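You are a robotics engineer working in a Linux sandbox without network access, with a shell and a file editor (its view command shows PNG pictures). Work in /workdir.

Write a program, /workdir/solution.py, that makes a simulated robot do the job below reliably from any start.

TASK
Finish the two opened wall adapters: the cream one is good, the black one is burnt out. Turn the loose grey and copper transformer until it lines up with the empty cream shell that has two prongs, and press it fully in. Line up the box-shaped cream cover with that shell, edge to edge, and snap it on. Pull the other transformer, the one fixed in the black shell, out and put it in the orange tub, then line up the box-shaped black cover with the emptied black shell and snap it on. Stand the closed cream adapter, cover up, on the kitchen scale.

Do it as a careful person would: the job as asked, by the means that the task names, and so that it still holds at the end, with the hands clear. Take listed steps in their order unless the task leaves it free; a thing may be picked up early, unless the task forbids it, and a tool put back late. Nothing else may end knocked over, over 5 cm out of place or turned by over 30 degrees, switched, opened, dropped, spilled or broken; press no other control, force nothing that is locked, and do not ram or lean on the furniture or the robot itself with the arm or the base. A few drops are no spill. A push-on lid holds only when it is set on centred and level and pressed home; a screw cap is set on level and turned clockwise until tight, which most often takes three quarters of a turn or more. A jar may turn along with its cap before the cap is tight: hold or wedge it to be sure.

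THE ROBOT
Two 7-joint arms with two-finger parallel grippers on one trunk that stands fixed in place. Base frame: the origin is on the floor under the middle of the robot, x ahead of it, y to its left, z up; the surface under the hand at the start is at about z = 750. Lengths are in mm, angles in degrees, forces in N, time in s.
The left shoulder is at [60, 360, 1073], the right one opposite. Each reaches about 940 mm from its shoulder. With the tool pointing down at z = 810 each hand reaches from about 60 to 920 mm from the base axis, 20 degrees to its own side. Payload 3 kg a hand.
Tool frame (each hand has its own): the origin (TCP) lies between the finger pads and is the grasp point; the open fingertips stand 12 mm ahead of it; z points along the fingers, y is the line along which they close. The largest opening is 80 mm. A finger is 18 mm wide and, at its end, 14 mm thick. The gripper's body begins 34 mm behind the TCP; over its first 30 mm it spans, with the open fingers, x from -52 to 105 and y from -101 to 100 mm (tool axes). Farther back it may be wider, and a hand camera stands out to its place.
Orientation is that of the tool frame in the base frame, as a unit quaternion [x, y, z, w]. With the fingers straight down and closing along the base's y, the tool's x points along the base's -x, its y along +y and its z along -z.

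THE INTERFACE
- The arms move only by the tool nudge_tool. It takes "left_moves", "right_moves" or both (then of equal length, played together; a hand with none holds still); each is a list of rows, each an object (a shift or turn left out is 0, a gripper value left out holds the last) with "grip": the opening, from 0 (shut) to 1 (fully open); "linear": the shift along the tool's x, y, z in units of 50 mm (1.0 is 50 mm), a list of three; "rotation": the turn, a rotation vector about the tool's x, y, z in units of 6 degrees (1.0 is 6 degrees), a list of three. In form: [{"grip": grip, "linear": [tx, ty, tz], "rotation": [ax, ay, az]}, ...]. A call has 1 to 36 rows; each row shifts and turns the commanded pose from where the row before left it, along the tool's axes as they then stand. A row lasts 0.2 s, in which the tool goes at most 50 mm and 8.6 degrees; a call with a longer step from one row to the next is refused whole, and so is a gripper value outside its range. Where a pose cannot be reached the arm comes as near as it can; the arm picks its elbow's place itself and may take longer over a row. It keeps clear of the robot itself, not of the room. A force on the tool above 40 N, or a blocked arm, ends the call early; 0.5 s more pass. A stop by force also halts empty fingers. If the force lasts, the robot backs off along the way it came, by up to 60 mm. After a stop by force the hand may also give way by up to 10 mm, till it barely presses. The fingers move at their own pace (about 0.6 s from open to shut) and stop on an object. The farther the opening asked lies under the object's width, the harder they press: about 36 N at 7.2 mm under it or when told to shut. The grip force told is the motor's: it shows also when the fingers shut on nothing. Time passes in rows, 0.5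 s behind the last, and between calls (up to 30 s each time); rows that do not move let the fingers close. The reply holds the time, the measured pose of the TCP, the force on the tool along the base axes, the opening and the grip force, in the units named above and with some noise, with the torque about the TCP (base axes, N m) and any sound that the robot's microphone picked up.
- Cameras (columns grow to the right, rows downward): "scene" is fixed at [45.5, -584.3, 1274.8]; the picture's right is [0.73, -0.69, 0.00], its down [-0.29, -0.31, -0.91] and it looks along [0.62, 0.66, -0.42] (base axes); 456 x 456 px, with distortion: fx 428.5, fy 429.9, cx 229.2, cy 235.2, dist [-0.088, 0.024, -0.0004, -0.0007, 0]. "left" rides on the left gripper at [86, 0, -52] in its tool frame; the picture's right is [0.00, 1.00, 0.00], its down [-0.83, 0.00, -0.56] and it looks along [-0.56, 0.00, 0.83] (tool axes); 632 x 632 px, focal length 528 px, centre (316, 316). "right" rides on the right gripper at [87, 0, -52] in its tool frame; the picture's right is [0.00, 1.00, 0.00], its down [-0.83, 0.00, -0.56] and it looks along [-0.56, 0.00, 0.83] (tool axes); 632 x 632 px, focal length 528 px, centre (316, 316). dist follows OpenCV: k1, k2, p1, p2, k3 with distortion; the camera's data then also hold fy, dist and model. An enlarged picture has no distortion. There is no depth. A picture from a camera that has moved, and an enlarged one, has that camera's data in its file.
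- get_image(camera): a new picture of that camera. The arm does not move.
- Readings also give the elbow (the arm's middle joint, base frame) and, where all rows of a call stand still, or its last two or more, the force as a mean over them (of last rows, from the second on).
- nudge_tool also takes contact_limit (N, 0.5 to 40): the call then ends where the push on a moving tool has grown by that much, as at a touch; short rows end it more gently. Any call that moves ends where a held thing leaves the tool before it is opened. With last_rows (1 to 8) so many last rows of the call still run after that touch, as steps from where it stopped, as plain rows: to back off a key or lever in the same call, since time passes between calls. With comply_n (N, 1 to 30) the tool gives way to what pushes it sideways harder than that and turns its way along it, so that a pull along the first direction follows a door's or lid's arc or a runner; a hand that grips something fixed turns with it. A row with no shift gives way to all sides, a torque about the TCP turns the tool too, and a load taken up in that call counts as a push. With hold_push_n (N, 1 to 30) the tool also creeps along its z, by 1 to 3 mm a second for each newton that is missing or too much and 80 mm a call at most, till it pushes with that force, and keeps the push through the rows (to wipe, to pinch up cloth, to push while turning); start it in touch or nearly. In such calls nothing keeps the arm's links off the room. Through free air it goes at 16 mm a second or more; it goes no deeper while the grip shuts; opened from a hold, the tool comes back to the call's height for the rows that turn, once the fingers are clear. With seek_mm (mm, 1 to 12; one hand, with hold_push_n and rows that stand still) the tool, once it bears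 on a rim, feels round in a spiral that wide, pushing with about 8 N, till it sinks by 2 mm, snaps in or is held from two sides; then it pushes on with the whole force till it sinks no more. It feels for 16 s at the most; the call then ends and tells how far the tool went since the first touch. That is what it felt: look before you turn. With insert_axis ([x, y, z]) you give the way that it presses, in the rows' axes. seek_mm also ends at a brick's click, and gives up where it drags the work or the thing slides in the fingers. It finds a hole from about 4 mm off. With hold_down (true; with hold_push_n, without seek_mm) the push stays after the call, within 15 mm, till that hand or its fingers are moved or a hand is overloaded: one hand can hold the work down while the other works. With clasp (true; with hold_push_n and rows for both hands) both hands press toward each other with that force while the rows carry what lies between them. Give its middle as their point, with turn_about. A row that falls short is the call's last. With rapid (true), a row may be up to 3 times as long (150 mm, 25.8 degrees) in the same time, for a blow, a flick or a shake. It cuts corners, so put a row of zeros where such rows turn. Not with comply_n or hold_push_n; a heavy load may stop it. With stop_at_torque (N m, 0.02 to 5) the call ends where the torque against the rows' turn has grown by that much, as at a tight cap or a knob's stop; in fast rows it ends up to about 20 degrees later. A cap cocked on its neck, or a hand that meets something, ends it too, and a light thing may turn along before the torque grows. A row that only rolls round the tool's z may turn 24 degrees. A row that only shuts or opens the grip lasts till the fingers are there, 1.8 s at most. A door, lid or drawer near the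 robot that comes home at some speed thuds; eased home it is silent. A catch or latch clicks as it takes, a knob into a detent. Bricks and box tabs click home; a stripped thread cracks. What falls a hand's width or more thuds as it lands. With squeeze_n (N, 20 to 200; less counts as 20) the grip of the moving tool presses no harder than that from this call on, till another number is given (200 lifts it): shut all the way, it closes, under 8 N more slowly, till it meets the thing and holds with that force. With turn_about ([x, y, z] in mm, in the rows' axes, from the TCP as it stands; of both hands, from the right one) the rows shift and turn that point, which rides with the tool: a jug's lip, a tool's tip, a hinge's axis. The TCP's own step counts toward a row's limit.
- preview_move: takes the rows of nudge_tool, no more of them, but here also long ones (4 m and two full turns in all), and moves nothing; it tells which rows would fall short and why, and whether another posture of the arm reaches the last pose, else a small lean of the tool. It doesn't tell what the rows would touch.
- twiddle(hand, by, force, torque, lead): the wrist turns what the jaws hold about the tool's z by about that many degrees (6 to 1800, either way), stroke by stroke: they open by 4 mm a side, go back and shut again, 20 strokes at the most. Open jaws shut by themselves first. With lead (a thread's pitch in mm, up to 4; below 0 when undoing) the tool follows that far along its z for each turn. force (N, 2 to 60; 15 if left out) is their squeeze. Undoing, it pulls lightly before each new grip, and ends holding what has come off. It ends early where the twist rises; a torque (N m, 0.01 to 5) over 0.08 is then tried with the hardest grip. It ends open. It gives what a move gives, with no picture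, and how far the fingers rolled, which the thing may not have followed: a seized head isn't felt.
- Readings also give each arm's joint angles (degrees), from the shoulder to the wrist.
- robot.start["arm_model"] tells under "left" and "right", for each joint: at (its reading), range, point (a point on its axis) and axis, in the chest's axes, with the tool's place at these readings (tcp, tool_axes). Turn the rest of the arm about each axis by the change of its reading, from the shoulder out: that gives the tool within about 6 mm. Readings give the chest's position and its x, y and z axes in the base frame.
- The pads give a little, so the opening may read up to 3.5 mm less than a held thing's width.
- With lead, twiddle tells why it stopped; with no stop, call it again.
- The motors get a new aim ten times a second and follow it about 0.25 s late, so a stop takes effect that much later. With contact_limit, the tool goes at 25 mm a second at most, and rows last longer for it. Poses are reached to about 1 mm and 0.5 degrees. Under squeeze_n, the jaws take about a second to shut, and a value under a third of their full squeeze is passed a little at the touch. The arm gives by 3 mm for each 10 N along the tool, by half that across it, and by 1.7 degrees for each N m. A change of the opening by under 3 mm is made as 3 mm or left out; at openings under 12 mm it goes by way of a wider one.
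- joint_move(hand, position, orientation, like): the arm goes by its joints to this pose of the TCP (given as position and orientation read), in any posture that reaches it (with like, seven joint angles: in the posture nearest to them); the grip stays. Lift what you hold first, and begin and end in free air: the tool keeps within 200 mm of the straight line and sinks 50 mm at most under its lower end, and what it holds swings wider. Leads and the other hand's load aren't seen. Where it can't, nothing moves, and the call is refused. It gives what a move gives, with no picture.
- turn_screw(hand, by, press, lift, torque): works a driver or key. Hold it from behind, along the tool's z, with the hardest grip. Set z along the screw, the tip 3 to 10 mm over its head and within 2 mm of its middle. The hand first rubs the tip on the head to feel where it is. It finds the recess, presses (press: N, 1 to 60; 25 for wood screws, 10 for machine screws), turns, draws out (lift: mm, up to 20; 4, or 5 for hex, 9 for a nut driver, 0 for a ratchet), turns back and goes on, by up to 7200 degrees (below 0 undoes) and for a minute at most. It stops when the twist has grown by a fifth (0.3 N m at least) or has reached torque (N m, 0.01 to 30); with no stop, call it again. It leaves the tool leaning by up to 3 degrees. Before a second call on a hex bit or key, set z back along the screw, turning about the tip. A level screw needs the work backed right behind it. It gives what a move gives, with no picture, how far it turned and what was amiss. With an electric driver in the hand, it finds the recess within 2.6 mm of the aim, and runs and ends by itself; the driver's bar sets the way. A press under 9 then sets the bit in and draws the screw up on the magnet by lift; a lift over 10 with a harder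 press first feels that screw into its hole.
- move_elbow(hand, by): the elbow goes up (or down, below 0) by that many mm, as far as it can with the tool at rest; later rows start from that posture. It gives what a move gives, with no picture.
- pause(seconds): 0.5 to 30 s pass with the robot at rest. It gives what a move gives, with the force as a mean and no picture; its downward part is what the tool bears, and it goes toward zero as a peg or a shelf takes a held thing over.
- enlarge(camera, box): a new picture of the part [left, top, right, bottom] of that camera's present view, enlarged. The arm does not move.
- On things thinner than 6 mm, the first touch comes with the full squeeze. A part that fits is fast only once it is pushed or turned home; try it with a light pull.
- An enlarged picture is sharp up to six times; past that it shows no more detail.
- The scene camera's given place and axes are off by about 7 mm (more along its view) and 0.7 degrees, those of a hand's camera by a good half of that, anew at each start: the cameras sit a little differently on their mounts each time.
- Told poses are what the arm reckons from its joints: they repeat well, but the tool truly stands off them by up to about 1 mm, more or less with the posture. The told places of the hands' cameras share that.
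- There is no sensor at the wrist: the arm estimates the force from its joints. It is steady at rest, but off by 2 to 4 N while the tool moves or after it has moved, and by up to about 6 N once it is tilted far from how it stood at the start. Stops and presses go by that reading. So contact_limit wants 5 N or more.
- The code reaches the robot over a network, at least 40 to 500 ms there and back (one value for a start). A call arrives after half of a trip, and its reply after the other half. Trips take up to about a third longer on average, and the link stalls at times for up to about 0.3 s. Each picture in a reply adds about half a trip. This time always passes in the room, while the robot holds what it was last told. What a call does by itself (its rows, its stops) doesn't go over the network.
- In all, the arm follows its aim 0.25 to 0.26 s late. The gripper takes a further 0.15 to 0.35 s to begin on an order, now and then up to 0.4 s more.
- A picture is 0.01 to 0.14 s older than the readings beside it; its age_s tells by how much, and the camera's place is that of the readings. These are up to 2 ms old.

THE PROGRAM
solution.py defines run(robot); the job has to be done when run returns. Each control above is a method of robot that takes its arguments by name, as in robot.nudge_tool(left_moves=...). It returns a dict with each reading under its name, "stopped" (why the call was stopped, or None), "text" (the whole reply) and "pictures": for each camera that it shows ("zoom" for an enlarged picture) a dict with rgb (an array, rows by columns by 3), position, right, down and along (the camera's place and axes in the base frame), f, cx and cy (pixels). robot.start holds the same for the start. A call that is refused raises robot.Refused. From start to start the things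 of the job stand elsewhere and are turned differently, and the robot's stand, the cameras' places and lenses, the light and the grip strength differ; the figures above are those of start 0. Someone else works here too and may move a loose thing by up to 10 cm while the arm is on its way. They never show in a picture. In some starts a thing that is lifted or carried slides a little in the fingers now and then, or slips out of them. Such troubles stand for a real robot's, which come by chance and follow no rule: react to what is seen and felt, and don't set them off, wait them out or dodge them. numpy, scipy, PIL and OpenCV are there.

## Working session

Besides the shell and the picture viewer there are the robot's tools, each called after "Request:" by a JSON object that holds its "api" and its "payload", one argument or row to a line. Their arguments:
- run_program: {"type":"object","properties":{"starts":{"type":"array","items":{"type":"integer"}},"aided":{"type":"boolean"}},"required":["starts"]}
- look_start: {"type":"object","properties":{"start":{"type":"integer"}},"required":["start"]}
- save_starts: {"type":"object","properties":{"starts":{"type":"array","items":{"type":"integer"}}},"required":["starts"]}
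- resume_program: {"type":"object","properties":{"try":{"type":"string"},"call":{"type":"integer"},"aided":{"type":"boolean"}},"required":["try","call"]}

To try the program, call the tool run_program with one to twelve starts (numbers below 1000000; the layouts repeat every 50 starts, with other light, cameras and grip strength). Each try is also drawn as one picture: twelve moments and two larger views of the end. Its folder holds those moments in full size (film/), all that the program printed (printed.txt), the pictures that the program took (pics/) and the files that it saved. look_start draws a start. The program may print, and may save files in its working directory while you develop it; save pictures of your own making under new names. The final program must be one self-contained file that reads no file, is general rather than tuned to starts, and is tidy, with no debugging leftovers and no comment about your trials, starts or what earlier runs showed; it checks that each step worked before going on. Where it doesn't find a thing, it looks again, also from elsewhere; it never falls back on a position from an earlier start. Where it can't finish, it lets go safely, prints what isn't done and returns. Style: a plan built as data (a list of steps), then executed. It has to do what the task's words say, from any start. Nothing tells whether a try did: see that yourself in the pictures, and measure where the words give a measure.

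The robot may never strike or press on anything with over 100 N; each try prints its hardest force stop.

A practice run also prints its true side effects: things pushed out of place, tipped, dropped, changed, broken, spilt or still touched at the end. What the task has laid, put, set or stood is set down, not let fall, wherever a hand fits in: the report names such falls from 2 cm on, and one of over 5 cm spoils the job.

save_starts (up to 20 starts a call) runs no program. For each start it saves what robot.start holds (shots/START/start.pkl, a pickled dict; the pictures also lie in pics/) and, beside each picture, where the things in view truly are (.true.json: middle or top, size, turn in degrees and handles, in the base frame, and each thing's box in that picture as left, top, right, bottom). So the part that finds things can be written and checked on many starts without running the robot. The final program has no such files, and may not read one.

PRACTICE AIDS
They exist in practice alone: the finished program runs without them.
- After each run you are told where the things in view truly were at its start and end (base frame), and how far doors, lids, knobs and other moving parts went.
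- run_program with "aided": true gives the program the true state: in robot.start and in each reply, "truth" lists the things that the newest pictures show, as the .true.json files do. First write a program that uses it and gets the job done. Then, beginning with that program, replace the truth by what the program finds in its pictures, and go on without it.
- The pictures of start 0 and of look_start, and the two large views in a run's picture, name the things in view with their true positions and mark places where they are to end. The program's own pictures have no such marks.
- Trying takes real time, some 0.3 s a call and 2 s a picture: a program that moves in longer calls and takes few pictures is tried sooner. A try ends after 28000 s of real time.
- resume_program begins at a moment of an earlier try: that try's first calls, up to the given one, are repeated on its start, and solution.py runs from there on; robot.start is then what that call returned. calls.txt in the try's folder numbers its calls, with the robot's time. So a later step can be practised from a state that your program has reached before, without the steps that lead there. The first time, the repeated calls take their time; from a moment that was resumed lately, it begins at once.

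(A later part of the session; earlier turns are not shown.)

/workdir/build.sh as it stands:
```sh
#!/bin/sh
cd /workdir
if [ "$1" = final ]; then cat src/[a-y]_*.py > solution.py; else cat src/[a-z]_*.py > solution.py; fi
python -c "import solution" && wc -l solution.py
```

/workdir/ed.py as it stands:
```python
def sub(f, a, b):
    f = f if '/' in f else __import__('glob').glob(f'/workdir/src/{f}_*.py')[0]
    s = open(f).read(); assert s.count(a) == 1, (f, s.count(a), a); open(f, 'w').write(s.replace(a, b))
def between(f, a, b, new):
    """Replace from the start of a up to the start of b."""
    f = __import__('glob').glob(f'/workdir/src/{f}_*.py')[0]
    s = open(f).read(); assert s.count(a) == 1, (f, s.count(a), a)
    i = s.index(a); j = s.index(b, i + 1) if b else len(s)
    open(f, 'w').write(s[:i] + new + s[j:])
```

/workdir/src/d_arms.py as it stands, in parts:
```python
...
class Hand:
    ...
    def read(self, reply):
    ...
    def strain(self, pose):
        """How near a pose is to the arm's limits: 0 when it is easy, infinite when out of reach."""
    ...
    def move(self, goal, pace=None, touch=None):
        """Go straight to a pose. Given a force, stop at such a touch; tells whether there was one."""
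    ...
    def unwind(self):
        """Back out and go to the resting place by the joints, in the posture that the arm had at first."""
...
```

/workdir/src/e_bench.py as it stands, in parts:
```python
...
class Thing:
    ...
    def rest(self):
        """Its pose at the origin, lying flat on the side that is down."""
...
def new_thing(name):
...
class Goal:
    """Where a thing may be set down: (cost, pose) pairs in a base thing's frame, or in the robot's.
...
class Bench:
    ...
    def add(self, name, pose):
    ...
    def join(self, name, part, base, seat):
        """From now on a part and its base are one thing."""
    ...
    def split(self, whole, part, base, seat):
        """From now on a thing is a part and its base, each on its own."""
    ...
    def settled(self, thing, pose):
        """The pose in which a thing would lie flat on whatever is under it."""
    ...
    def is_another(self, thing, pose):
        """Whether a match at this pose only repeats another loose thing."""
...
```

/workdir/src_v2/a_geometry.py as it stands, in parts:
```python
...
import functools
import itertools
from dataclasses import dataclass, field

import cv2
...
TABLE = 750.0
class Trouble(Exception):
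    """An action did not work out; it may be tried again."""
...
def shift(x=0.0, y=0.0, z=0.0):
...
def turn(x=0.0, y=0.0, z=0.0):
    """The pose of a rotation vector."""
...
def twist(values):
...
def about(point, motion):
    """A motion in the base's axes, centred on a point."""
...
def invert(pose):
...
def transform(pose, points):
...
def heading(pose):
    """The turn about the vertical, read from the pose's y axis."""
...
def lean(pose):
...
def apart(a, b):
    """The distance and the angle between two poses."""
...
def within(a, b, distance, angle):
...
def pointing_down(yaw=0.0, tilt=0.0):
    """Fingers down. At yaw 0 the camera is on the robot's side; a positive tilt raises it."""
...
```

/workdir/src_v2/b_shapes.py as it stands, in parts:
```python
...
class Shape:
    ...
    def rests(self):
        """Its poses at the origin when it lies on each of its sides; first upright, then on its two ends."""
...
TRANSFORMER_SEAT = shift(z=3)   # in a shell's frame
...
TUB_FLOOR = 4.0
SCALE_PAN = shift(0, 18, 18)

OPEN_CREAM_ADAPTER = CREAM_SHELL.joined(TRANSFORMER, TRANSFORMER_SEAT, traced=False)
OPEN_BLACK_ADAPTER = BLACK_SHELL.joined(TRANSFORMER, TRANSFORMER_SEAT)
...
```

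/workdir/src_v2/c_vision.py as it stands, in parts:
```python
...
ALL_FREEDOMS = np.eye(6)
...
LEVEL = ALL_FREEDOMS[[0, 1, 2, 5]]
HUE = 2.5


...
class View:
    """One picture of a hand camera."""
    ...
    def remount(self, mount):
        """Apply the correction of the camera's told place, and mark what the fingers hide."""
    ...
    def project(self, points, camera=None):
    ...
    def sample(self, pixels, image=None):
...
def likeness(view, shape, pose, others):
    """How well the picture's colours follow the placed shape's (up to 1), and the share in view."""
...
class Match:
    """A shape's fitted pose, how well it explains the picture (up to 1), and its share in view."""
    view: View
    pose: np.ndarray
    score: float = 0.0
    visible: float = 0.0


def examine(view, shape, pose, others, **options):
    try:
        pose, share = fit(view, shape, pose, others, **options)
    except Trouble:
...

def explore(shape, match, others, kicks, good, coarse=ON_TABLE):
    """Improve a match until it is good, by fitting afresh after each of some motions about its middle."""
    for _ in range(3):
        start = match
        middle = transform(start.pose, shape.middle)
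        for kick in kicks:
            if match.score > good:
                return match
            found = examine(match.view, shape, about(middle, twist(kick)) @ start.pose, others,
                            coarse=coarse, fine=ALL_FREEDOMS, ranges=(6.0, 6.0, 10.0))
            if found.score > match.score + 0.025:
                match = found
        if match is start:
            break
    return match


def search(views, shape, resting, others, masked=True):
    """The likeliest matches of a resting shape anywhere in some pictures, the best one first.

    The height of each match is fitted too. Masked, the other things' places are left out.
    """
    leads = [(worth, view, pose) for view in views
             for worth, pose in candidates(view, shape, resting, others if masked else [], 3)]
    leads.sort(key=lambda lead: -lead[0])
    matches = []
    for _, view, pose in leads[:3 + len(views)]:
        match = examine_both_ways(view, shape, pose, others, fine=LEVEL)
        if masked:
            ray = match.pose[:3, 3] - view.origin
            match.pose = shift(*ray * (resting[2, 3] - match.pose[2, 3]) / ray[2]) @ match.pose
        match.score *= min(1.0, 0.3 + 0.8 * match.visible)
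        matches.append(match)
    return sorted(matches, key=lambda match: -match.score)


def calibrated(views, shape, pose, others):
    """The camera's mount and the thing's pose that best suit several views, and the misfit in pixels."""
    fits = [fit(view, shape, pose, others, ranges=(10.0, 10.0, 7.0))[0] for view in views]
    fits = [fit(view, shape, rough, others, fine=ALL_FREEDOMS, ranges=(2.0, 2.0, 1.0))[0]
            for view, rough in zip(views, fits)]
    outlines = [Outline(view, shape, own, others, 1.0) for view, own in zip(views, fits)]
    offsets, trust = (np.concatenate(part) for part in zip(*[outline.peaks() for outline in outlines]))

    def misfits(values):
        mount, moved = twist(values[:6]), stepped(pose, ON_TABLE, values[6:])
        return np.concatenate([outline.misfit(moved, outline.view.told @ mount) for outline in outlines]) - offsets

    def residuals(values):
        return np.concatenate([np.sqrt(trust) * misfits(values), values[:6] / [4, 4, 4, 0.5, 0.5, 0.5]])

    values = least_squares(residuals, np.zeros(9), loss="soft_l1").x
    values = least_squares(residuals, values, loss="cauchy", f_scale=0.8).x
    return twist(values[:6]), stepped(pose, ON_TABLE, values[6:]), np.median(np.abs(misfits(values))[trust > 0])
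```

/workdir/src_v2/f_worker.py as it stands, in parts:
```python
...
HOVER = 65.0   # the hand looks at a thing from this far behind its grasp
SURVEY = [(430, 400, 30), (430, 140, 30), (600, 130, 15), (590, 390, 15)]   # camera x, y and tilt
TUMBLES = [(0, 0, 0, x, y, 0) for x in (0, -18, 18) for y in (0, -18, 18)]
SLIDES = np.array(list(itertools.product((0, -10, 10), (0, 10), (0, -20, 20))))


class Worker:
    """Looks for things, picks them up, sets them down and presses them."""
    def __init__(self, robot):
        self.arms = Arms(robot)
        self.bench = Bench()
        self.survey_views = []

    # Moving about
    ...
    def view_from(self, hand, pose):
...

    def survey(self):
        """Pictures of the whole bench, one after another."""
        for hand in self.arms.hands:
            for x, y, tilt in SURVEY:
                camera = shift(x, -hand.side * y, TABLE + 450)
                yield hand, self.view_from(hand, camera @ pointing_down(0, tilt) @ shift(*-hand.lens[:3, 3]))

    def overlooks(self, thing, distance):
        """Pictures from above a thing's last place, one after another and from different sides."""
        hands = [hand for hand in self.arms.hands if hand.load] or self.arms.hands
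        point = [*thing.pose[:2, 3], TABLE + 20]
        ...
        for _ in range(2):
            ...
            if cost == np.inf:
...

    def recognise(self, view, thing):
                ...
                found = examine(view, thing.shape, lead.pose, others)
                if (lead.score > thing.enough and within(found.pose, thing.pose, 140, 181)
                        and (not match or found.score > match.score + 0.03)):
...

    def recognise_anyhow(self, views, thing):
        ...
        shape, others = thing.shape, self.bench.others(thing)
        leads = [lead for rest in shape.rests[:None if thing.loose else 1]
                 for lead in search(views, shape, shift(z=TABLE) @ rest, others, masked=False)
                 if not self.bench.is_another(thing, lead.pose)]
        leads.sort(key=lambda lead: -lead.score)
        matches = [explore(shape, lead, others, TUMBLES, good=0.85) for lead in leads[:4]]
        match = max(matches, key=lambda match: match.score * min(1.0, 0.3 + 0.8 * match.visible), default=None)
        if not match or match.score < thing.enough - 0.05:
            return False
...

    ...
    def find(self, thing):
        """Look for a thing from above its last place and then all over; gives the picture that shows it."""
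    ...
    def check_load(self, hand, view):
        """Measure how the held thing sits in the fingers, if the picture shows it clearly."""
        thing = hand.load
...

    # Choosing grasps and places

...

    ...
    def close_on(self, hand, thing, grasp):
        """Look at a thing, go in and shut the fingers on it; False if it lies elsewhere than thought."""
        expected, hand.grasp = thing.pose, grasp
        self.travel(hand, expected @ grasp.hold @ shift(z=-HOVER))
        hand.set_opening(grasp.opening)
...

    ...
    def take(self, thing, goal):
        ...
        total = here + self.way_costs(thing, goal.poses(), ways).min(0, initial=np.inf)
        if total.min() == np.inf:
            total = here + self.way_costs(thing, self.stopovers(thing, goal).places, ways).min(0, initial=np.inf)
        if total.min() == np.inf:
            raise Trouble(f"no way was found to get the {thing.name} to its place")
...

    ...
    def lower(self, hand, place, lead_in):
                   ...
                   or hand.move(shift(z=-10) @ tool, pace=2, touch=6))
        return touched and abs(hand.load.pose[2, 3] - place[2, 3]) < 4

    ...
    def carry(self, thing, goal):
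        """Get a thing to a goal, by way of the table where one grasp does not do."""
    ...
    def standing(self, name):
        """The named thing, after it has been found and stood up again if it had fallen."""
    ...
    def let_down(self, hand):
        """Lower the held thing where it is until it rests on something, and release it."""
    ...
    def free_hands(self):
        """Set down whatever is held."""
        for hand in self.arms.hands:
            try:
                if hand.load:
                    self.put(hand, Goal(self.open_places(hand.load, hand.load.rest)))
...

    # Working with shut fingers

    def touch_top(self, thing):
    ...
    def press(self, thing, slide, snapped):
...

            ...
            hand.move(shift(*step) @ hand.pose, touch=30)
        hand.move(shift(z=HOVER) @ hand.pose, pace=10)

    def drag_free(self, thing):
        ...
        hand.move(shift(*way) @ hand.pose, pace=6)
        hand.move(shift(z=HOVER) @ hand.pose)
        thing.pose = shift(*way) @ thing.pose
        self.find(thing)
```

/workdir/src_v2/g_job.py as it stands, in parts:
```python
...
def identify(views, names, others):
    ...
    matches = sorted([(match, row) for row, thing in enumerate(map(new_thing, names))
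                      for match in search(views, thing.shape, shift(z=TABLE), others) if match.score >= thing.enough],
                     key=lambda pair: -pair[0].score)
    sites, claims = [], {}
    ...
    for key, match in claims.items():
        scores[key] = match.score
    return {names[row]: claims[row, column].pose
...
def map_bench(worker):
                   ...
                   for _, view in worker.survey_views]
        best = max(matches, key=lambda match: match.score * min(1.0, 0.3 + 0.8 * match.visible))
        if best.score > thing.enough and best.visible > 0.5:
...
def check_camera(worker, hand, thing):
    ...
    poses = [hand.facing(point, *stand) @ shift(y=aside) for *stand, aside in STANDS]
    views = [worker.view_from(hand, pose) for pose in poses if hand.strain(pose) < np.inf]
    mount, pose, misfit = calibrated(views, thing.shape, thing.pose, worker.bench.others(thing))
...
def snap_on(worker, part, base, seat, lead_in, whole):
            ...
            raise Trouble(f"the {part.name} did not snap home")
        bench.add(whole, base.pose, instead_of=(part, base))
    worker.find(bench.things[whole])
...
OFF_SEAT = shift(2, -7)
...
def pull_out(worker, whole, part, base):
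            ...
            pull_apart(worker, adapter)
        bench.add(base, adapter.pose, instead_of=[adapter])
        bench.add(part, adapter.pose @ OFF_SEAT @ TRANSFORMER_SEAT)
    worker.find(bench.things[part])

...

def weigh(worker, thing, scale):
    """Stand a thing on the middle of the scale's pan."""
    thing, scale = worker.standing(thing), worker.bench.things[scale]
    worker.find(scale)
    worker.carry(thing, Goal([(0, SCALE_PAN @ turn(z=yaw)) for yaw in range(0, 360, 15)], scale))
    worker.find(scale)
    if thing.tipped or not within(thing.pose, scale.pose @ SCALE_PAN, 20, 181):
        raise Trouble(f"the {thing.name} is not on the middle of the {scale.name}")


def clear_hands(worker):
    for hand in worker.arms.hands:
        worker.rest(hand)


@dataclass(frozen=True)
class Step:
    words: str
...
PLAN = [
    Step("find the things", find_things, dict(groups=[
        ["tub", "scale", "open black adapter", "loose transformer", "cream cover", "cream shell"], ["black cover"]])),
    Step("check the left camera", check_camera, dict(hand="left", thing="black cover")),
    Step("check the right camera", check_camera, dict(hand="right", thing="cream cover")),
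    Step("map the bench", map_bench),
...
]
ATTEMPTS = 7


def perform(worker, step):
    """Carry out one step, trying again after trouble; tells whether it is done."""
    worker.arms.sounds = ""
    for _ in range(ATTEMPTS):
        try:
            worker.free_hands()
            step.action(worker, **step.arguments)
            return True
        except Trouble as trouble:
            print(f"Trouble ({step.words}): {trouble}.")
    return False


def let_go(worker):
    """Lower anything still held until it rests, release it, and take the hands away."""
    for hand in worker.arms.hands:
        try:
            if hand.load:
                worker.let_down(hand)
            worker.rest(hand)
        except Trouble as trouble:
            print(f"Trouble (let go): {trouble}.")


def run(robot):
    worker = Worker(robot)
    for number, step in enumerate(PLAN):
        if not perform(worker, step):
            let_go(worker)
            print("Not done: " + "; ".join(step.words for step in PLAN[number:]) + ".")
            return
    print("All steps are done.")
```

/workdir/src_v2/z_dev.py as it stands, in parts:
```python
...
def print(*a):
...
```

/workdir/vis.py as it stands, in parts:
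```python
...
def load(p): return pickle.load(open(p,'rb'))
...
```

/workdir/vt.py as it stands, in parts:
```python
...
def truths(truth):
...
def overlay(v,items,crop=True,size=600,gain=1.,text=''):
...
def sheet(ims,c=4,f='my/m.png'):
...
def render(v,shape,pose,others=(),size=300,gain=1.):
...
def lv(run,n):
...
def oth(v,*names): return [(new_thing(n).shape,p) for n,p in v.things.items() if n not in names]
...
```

View /workdir/my/m.png

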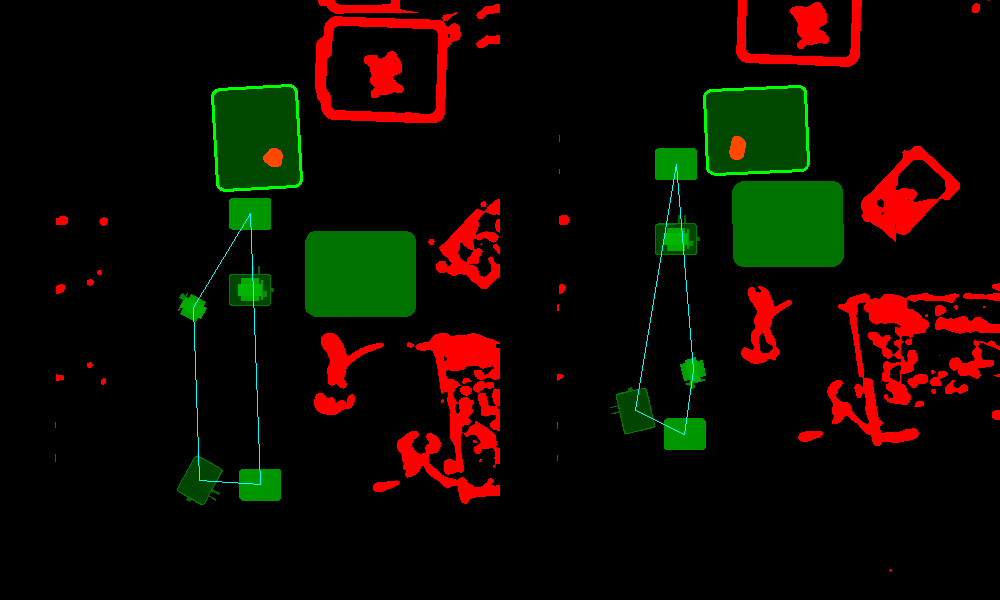

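```bash
cd /workdir; cat > e2.py <<'E'
from ed import *
sub('f', '''TUMBLES = [(0, 0, 0, x, y, 0) for x in (0, -18, 18) for y in (0, -18, 18)]
SLIDES = np.array(list(itertools.product((0, -10, 10), (0, 10), (0, -20, 20))))
''', '''SURVEY_SHIFTS = [shift(), shift(40, 70) @ turn(z=20), shift(20, -70) @ turn(z=-20)]
SLIDES = list(itertools.product((0, -8, 8), (0, 8), (0, -14, 14)))   # along the tool's x and z, and about its y
''')
sub('f', '''        self.survey_views = []
''', '''        self.survey_shifts = itertools.cycle(SURVEY_SHIFTS)
        self.survey_views = []
        self.last_gripped = None
''')
between('f', '    def survey(self):', '    def overlooks(', '''    def survey(self):
        """Pictures of the whole bench, one after another, from other places than the last time."""
        aside = next(self.survey_shifts)
        for hand in self.arms.hands:
            for x, y, tilt in SURVEY:
                camera = shift(x, -hand.side * y, TABLE + 450) @ aside @ pointing_down(0, tilt)
                yield hand, self.view_from(hand, camera @ shift(*-hand.lens[:3, 3]))

''')
between('f', '        leads = [lead for rest in shape.rests', '        match = max(matches,', '''        leads = [lead for rest in shape.rests[:None if thing.loose else 1]
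                 for lead in search(views, shape, shift(z=TABLE) @ rest, others, masked=False)]
        leads += [examine(view, shape, pose, others, fine=LEVEL, ranges=(10.0, 10.0, 10.0))
                  for view in views for pose in (thing.pose, self.bench.settled(thing, thing.pose))]
        leads = sorted([lead for lead in leads if not self.bench.is_another(thing, lead.pose)], key=Match.worth)
        matches = [explore(shape, lead, others) for lead in leads[-4:]]
''')
sub('f', '''        match = max(matches, key=lambda match: match.score * min(1.0, 0.3 + 0.8 * match.visible), default=None)
        if not match or match.score < thing.enough - 0.05:''', '''        match = max(matches, key=Match.worth, default=None)
        if not match or match.worth() < thing.enough - 0.05:''')
between('f', '        """Measure how the held thing sits', '    # Choosing grasps', '''        """Measure how the held thing sits in the fingers; the more it seems to have slid, the more proof it takes."""
        thing = hand.load
        others, middle = self.bench.others(thing), transform(thing.pose, thing.shape.middle)
        freedoms = np.kron(np.eye(2), hand.pose[:3, :3].T)
        sliding, unpitched = freedoms[[0, 2, 4]], freedoms[[0, 1, 2, 3, 5]]

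        def worth(match):
            distance, angle = apart(match.pose, thing.pose)
            return match.score - distance / 200 - angle / 100

        matches = [examine(view, thing.shape, thing.pose, others, coarse=sliding, fine=unpitched, ranges=(2, 2, 0.1))]
        if matches[0].score < thing.enough + 0.1:
            matches += [examine(view, thing.shape, about(middle, twist(slide @ sliding)) @ thing.pose, others,
                                coarse=sliding, fine=freedoms, ranges=(5, 5, 8)) for slide in SLIDES]
        match = max(matches, key=worth)
        if worth(match) > thing.enough - 0.1:
            thing.pose, hand.hold = match.pose, invert(match.pose) @ hand.pose

''')
sub('f', '''        expected, hand.grasp = thing.pose, grasp
''', '''        expected, hand.grasp, self.last_gripped = thing.pose, grasp, thing
''')
sub('f', '''        if total.min() == np.inf:
            raise Trouble(f"no way''', '''        if total.min() == np.inf:
            thing.astray = True
            raise Trouble(f"no way''')
sub('f', '''        hand.move(shift(z=HOVER) @ hand.pose, pace=10)
''', '''        hand.move(shift(z=HOVER) @ hand.pose)
''')
sub('f', '''        """Set down whatever is held."""
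        for hand in self.arms.hands:
            try:
''', '''        """Set down whatever is held, and get each arm out of a cramped posture."""
        for hand in self.arms.hands:
            if hand.cramped:
                hand.unwind()
            try:
''')
sub('f', '''    # Working with shut fingers
''', '''    def note_breakup(self):
        """If the thing last gripped was heard to come apart, treat its parts singly again; gives its name."""
        whole = self.last_gripped
        if not (whole and whole.parts and "pop" in self.arms.sounds):
            return None
        part, base, seat = whole.parts
        self.bench.split(whole, part, base, seat)
        part.astray = base.astray = True
        for hand in self.arms.hands:
            if hand.load is whole:
                hand.load, hand.hold, part.astray = part, invert(seat) @ hand.hold, False
        self.last_gripped = None
        return whole.name

    # Working with shut fingers
''')
# --- vision
sub('c', '''HUE = 2.5
''', '''TUMBLES = [turn(x, y) for x in (0, -18, 18) for y in (0, -18, 18)]
HUE = 2.5
''')
sub('c', '''    visible: float = 0.0

''', '''    visible: float = 0.0

    def worth(self):
        return self.score * min(1.0, 0.3 + 0.8 * self.visible)

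''')
between('c', 'def explore(', 'def search(', '''def explore(shape, match, others):
    """Improve a doubtful match by fitting it afresh after leaning it to each side."""
    for _ in range(3):
        start = match
        middle = transform(start.pose, shape.middle)
        for tumble in TUMBLES:
            if match.score > 0.85:
                return match
            found = examine(match.view, shape, about(middle, tumble) @ start.pose, others,
                            fine=ALL_FREEDOMS, ranges=(6.0, 6.0, 10.0))
            if found.score > match.score + 0.025:
                match = found
        if match is start:
            break
    return match


''')
sub('c', '''        match.score *= min(1.0, 0.3 + 0.8 * match.visible)
        matches.append(match)
    return sorted(matches, key=lambda match: -match.score)''', '''        matches.append(match)
    return sorted(matches, key=Match.worth, reverse=True)''')
sub('f', "if (lead.score > thing.enough and within", "if (lead.worth() > thing.enough and within")
sub('c', '''def calibrated(''', '''def busyness(view, pose, xs, ys):
    """How much dark fine detail a picture shows on a grid in a pose's plane."""
    grid = np.stack([*np.meshgrid(xs, ys), np.zeros((len(ys), len(xs)))], -1)
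    shown = np.log(view.sample(view.project(transform(pose, grid))).mean(2) + 15)
    return cv2.morphologyEx(cv2.GaussianBlur(shown, (0, 0), 0.8), cv2.MORPH_BLACKHAT, np.ones((9, 9))).mean()


def calibrated(''')
sub('b', '''SCALE_PAN = shift(0, 18, 18)
''', '''SCALE_PAN = shift(0, 18, 18)
SCALE_DISPLAY = shift(0, -86, 18)
''')
# --- job
sub('g', '''                      for match in search(views, thing.shape, shift(z=TABLE), others) if match.score >= thing.enough],
                     key=lambda pair: -pair[0].score)''', '''                      for match in search(views, thing.shape, shift(z=TABLE), others)
                      if match.worth() >= thing.enough], key=lambda pair: -pair[0].worth())''')
sub('g', "scores[key] = match.score", "scores[key] = match.worth()")
sub('g', "best = max(matches, key=lambda match: match.score * min(1.0, 0.3 + 0.8 * match.visible))", "best = max(matches, key=Match.worth)")
sub('g', "for pose in poses if hand.strain(pose) < np.inf]", "for pose in poses if hand.strain(pose) < 6]")
sub('g', "bench.add(whole, base.pose, instead_of=(part, base))", "bench.join(whole, part, base, seat)")
sub('g', '''        bench.add(base, adapter.pose, instead_of=[adapter])
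        bench.add(part, adapter.pose @ OFF_SEAT @ TRANSFORMER_SEAT)
''', '''        bench.split(adapter, new_thing(part), new_thing(base), OFF_SEAT @ TRANSFORMER_SEAT)
''')
between('g', 'def weigh(', 'def clear_hands(', '''def weigh(worker, thing, scale):
    """Stand a thing on the middle of the scale's pan, away from the end that shows the figures."""
    thing, scale = worker.standing(thing), worker.bench.things[scale]

    def on_pan():
        view = worker.find(scale)
        scale.pose = max(scale.pose, scale.pose @ turn(z=180), key=lambda pose: busyness(
            view, pose @ SCALE_DISPLAY, np.arange(-25, 26), np.arange(-10, 11)))
        return not thing.tipped and within(thing.pose, scale.pose @ SCALE_PAN, 20, 181)

    if not on_pan():
        worker.carry(thing, Goal([(0, SCALE_PAN @ turn(z=yaw)) for yaw in range(0, 360, 15)], scale))
        if not on_pan():
            raise Trouble(f"the {thing.name} is not on the middle of the {scale.name}")


''')
between('g', 'def perform(', None, '''def perform(worker, step):
    """Try one step; gives the steps that have to be done in its stead, none if it has worked."""
    try:
        worker.free_hands()
        step.action(worker, **step.arguments)
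        remaining = []
    except Trouble as trouble:
        print(f"Trouble ({step.words}): {trouble}.")
        remaining = [step]
    broken = worker.note_breakup()
    if broken:
        remaining = [earlier for earlier in PLAN if earlier.arguments.get("whole") == broken] + [step]
    if remaining != [step]:
        worker.arms.sounds = ""
    return remaining


def let_go(worker):
    """Lower anything still held until it rests, release it, and take the hands away."""
    for hand in worker.arms.hands:
        try:
            if hand.load:
                worker.let_down(hand)
            if hand.cramped:
                hand.unwind()
            worker.rest(hand)
        except Trouble as trouble:
            print(f"Trouble (let go): {trouble}.")


def run(robot):
    worker, pending, tries = Worker(robot), list(PLAN), Counter()
    while pending and tries[pending[0].words] < ATTEMPTS:
        tries[pending[0].words] += 1
        pending[:1] = perform(worker, pending[0])
    if pending:
        let_go(worker)
        print("Not done: " + "; ".join(step.words for step in pending) + ".")
    else:
        print("All steps are done.")
''')
sub('g', "ATTEMPTS = 7", "ATTEMPTS = 8")
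sub('a', "import itertools\n", "import itertools\nfrom collections import Counter\n")
E
python e2.py; ./build.sh; cat > t19.py <<'E'
from vt import *
import re
s0=pickle.load(open('shots/0/start.pkl','rb'))
class R: start=s0
def tp(v,name,pose):
    k='T' if 'transformer' in name else 'C' if 'cover' in name else 'S'
    n={'T':'adapter transformer','C':'adapter cover','S':'wall adapter'}[k]; off={'T':(-3,8,19),'C':(0,0,15),'S':(-8,6.5,11)}[k]
    m=transform(pose,np.array(off,float)); c=[x for x in v.d['truth'] if x['name']==n]
    if not c: return None
    x=min(c,key=lambda x:np.linalg.norm(m-x['centre'])); e=(m-x['centre'])@pose[:3,:3]
    return np.array([*e,(heading(pose)-x['yaw']+180)%360-180,lean(pose),x['tilt']])
res={}
for run in sorted(glob.glob('runs/02[1-6]*')):
    run=run[5:]
    if run.startswith(('025','024','022')): continue
    for n in re.findall(r'LOAD v(\d+)',open(f'runs/{run}/log.txt').read()):
        v=lv(run+'/' if 0 else run,int(n)) if 0 else None
        d=pickle.load(open(f'runs/{run}/v{int(n):03d}.pkl','rb')); v=View.__new__(View)
        v.rgb=d['rgb'].astype(np.float32); v.focal,v.centre,v.told,v.tool,v.opening=[d[k] for k in ('focal','centre','told','tool','opening')]; v.remount(d['mount']); v.d=d
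        w=Worker(R())
        for k,p in d['things'].items(): w.bench.add(k,p)
        h=getattr(w.arms,d['hand']); h.pose=d['tool']; t=h.load=w.bench.things[d['load']]
        a=tp(v,t.name,t.pose)
        if a is None or np.abs(a[:3]).max()>40: continue
        w.check_load(h,v); b=tp(v,t.name,t.pose); res.setdefault(t.name,[]).append((a,b))
        if np.abs(b[:3]).max()>3.2 or abs(b[4]-b[5])>3.5 or np.abs(a[:3]).max()>3.2 or abs(a[4]-a[5])>3.5: print(run,n,t.name,a.round(1),b.round(1))
for k,r in res.items():
    r=np.array(r); r[:,:,4]-=r[:,:,5]; print(k,len(r),np.percentile(np.abs(r[:,0,:5]),80,axis=0).round(1),np.percentile(np.abs(r[:,1,:5]),80,axis=0).round(1))
E
python t19.py
```

```text
1781 solution.py
021_start3 033 cream cover [-0.3  0.1  5.  -0.6  0.2  0. ] [-0.2  0.7  0.  -1.1  0.8  0. ]
021_start3 044 burnt transformer [-0.9  1.  -0.7  0.   0.5  1. ] [ 0.4 -1.4  5.8 -1.   8.2  1. ]
021_start3 045 burnt transformer [-0.2 -2.8  7.2 -1.1  0.3 12. ] [ 0.8 -1.6  5.2 -1.1  2.5 12. ]
021_start3 046 burnt transformer [-0.1 -1.4  8.6 -1.   0.1 10. ] [ 1.1 -1.3  6.  -1.4  2.3 10. ]
021_start3 047 burnt transformer [ 0.4 -1.2  8.7 -1.   0.2 10. ] [ 1.7 -1.3  6.6 -1.1  2.4 10. ]
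021_start3 048 burnt transformer [ 0.6 -1.9  9.4 -1.6  0.2 10. ] [ 1.5 -1.1  5.3 -1.6  2.1 10. ]
021_start3 049 burnt transformer [ 0.1 -1.9  5.  -1.1  0.4 10. ] [ 0.1 -0.9  4.5 -1.   1.6 10. ]
021_start3 050 burnt transformer [-0.5 -0.1  5.8 -1.4  0.1  8. ] [-0.3 -0.   4.7 -1.4  3.   8. ]
021_start3 051 burnt transformer [-0.1 -0.5  5.4 -1.   0.1  6. ] [ 0.1 -0.2  5.7 -0.9  0.4  6. ]
021_start3 052 burnt transformer [ 0.3  0.9  5.3 -0.9  0.1  3. ] [ 0.6  0.5  4.6 -1.1  0.4  3. ]
021_start3 053 burnt transformer [-0.5 -0.4  4.3 -1.1  0.2  2. ] [-0.3 -0.1  4.6 -1.1  0.3  2. ]
021_start5 037 burnt transformer [1.7 2.5 0.7 0.2 0.2 4. ] [ 1.7  0.1  1.7 -0.5  2.1  4. ]
023_start2 048 black cover [ 0.3 -1.8  1.7 -1.7  0.3  4. ] [ 0.9 -1.4  2.6 -0.4  0.5  4. ]
023_start3 044 burnt transformer [-0.7 -1.  -3.9 -0.1  0.3  0. ] [ 0.  -3.2 -3.1 -1.   0.6  0. ]
023_start3 045 burnt transformer [-0.4  3.4  9.6 -0.9  0.4  8. ] [ 1.   4.5  5.4 -3.5  3.8  8. ]
023_start3 046 burnt transformer [-0.6  1.9  6.5 -3.1  0.2  9. ] [ 1.1  3.3  4.6 -0.3  6.7  9. ]
023_start3 047 burnt transformer [ 1.4  3.   4.  -1.1  0.3  2. ] [ 1.5  3.3  3.7 -0.6  0.5  2. ]
023_start8 060 cream adapter [-0.2  2.7  8.   1.   0.1 25. ] [-0.2  2.7  8.   1.   0.1 25. ]
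026_start14 046 black cover [-0.7  0.5  0.  -0.2  0.2  4. ] [-1.4 -0.9 -0.  -1.7  0.7  4. ]
loose transformer 51 [0.8 1.4 0.7 0.5 1.8] [0.9 1.5 0.7 0.4 0.6]
cream cover 40 [0.7 0.9 0.5 0.5 0.6] [1.1 1.1 0.6 0.5 0.7]
open black adapter 20 [1.  1.7 0.6 0.4 1.7] [1.  1.4 0.8 0.6 0.6]
burnt transformer 33 [0.9 1.9 5.6 1.1 7.8] [1.5 1.8 5.  1.1 5.3]
black cover 32 [0.8 1.5 0.9 0.6 0.8] [0.9 1.3 0.8 0.6 0.7]
black adapter 15 [0.5 1.6 0.4 0.9 0.4] [1.1 1.3 0.7 0.6 0.5]
cream adapter 41 [0.7 1.3 0.6 0.5 0.6] [1.4 1.3 0.7 0.7 0.7]
```

```bash
cd /workdir; python -c "
from vt import *
ims=[]
for run,n in (('021_start3',44),('023_start3',44),('021_start5',37),('026_start33',41)):
    v=lv(run,n); name=v.d['load']; s=new_thing(name).shape; p=v.things[name]; o=oth(v,name)
    m=examine(v,s,p,o,fine=ALL_FREEDOMS,ranges=(2,2,.1)); print(m.score, likeness(v,s,m.pose,o))
    ims+=[overlay(v,[(s,p,o)],False,450,1.3,run), cv2.resize(render(v,s,p,o,300,1.3)[1],(450,450))]
sheet(ims,4)"
```

```text
0.35410057706160414 (np.float32(0.28635478), np.float64(0.6576666666666666))
0.5547196773504111 (np.float32(0.6043028), np.float64(0.8680000000000001))
0.31876028890628455 (np.float32(0.39569038), np.float64(0.7580000000000001))
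0.8185893726597604 (np.float32(0.81449), np.float64(0.8953333333333334))
```

View /workdir/my/m.png

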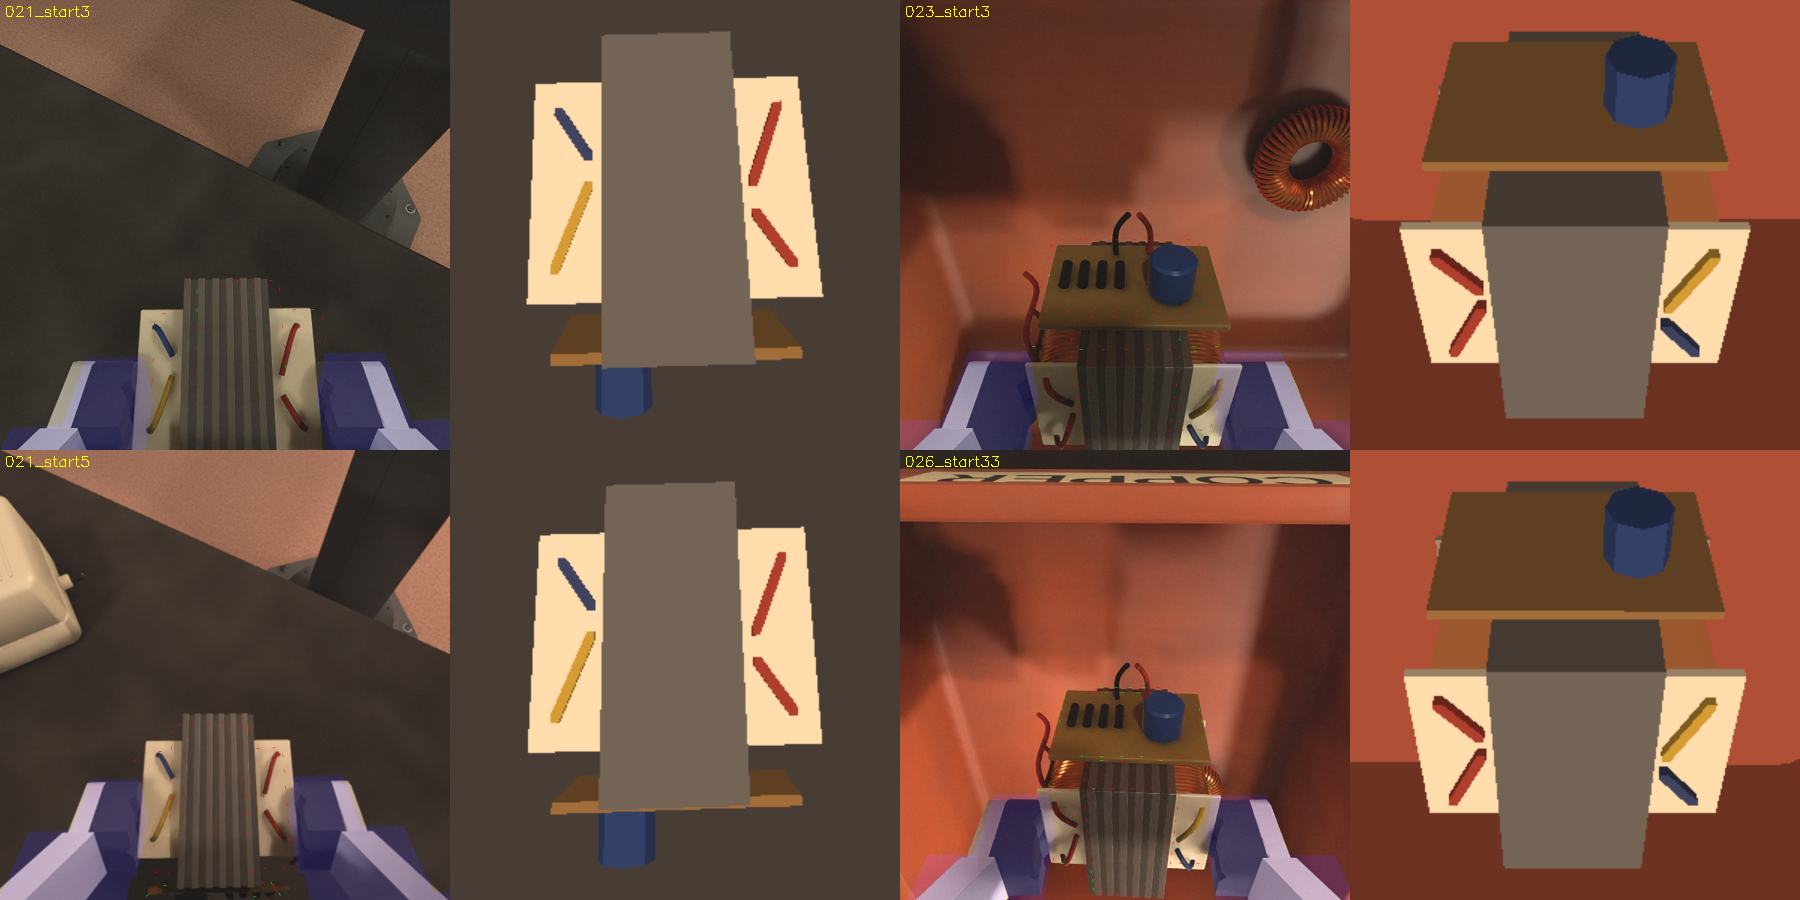

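```bash
cd /workdir; python - <<'E'
from ed import *
sub('f',"product((0, -8, 8), (0, 8), (0, -14, 14))","product((0, -8, 8), (0, -8, 8), (0, -14, 14))")
sub('f',"abs(hand.load.pose[2, 3] - place[2, 3]) < 4","abs(hand.load.pose[2, 3] - place[2, 3]) < 8")
E
python t19.py | grep -v "^021" | head -8; python - <<'E'
from vt import *
import re
for run in sorted(glob.glob('runs/02[36]*')):
    o=[]
    for n in re.findall(r'REC v(\d+) scale',open(f'{run}/log.txt').read()):
        d=pickle.load(open(f'{run}/v{int(n):03d}.pkl','rb')); v=View.__new__(View)
        v.rgb=d['rgb'].astype(np.float32); v.focal,v.centre,v.told,v.tool,v.opening=[d[k] for k in ('focal','centre','told','tool','opening')]; v.remount(d['mount'])
        P=[p for k,p in truths(d['truth']) if k=='scale'][0]
        o.append([round(float(busyness(v,p@SCALE_DISPLAY,np.arange(-25,26),np.arange(-10,11))),3) for p in (P,P@turn(z=180))])
    print(run[5:],o)
E
```

```text
023_start2 048 black cover [ 0.3 -1.8  1.7 -1.7  0.3  4. ] [ 0.9 -1.4  2.6 -0.4  0.5  4. ]
023_start3 044 burnt transformer [-0.7 -1.  -3.9 -0.1  0.3  0. ] [-0.6  3.6  5.4 -1.8  4.2  0. ]
023_start3 045 burnt transformer [-0.4  3.4  9.6 -0.9  0.4  8. ] [ 1.   4.5  5.4 -3.5  3.8  8. ]
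023_start3 046 burnt transformer [-0.6  1.9  6.5 -3.1  0.2  9. ] [ 1.1  3.3  4.6 -0.3  6.7  9. ]
023_start3 047 burnt transformer [ 1.4  3.   4.  -1.1  0.3  2. ] [ 1.5  3.3  3.7 -0.6  0.5  2. ]
023_start8 060 cream adapter [-0.2  2.7  8.   1.   0.1 25. ] [-0.2  2.7  8.   1.   0.1 25. ]
026_start14 046 black cover [-0.7  0.5  0.  -0.2  0.2  4. ] [-1.4 -0.9 -0.  -1.7  0.7  4. ]
loose transformer 51 [0.8 1.4 0.7 0.5 1.8] [0.9 1.5 0.7 0.4 0.6]
023_start1 [[0.24, 0.059], [0.353, 0.059]]
023_start2 [[0.194, 0.047]]
023_start3 []
023_start5 [[0.129, 0.042], [0.176, 0.04]]
023_start7 [[0.168, 0.053], [0.17, 0.054], [0.171, 0.056], [0.167, 0.053], [0.168, 0.051], [0.169, 0.054], [0.17, 0.053]]
023_start8 [[0.223, 0.057], [0.209, 0.054], [0.208, 0.057], [0.209, 0.051], [0.207, 0.059], [0.208, 0.055], [0.211, 0.054]]
026_start10 [[0.163, 0.05], [0.23, 0.05]]
026_start12 [[0.159, 0.041]]
026_start14 [[0.136, 0.048], [0.186, 0.046]]
026_start16 []
026_start19 [[0.221, 0.062], [0.319, 0.064]]
026_start26 [[0.166, 0.053], [0.243, 0.051]]
026_start32 [[0.192, 0.056], [0.294, 0.067]]
026_start33 []
026_start39 [[0.183, 0.061], [0.215, 0.065]]
026_start4 [[0.17, 0.049], [0.233, 0.05]]
026_start6 [[0.181, 0.051], [0.27, 0.05]]
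026_start9 [[0.165, 0.048], [0.056, 0.035]]
```

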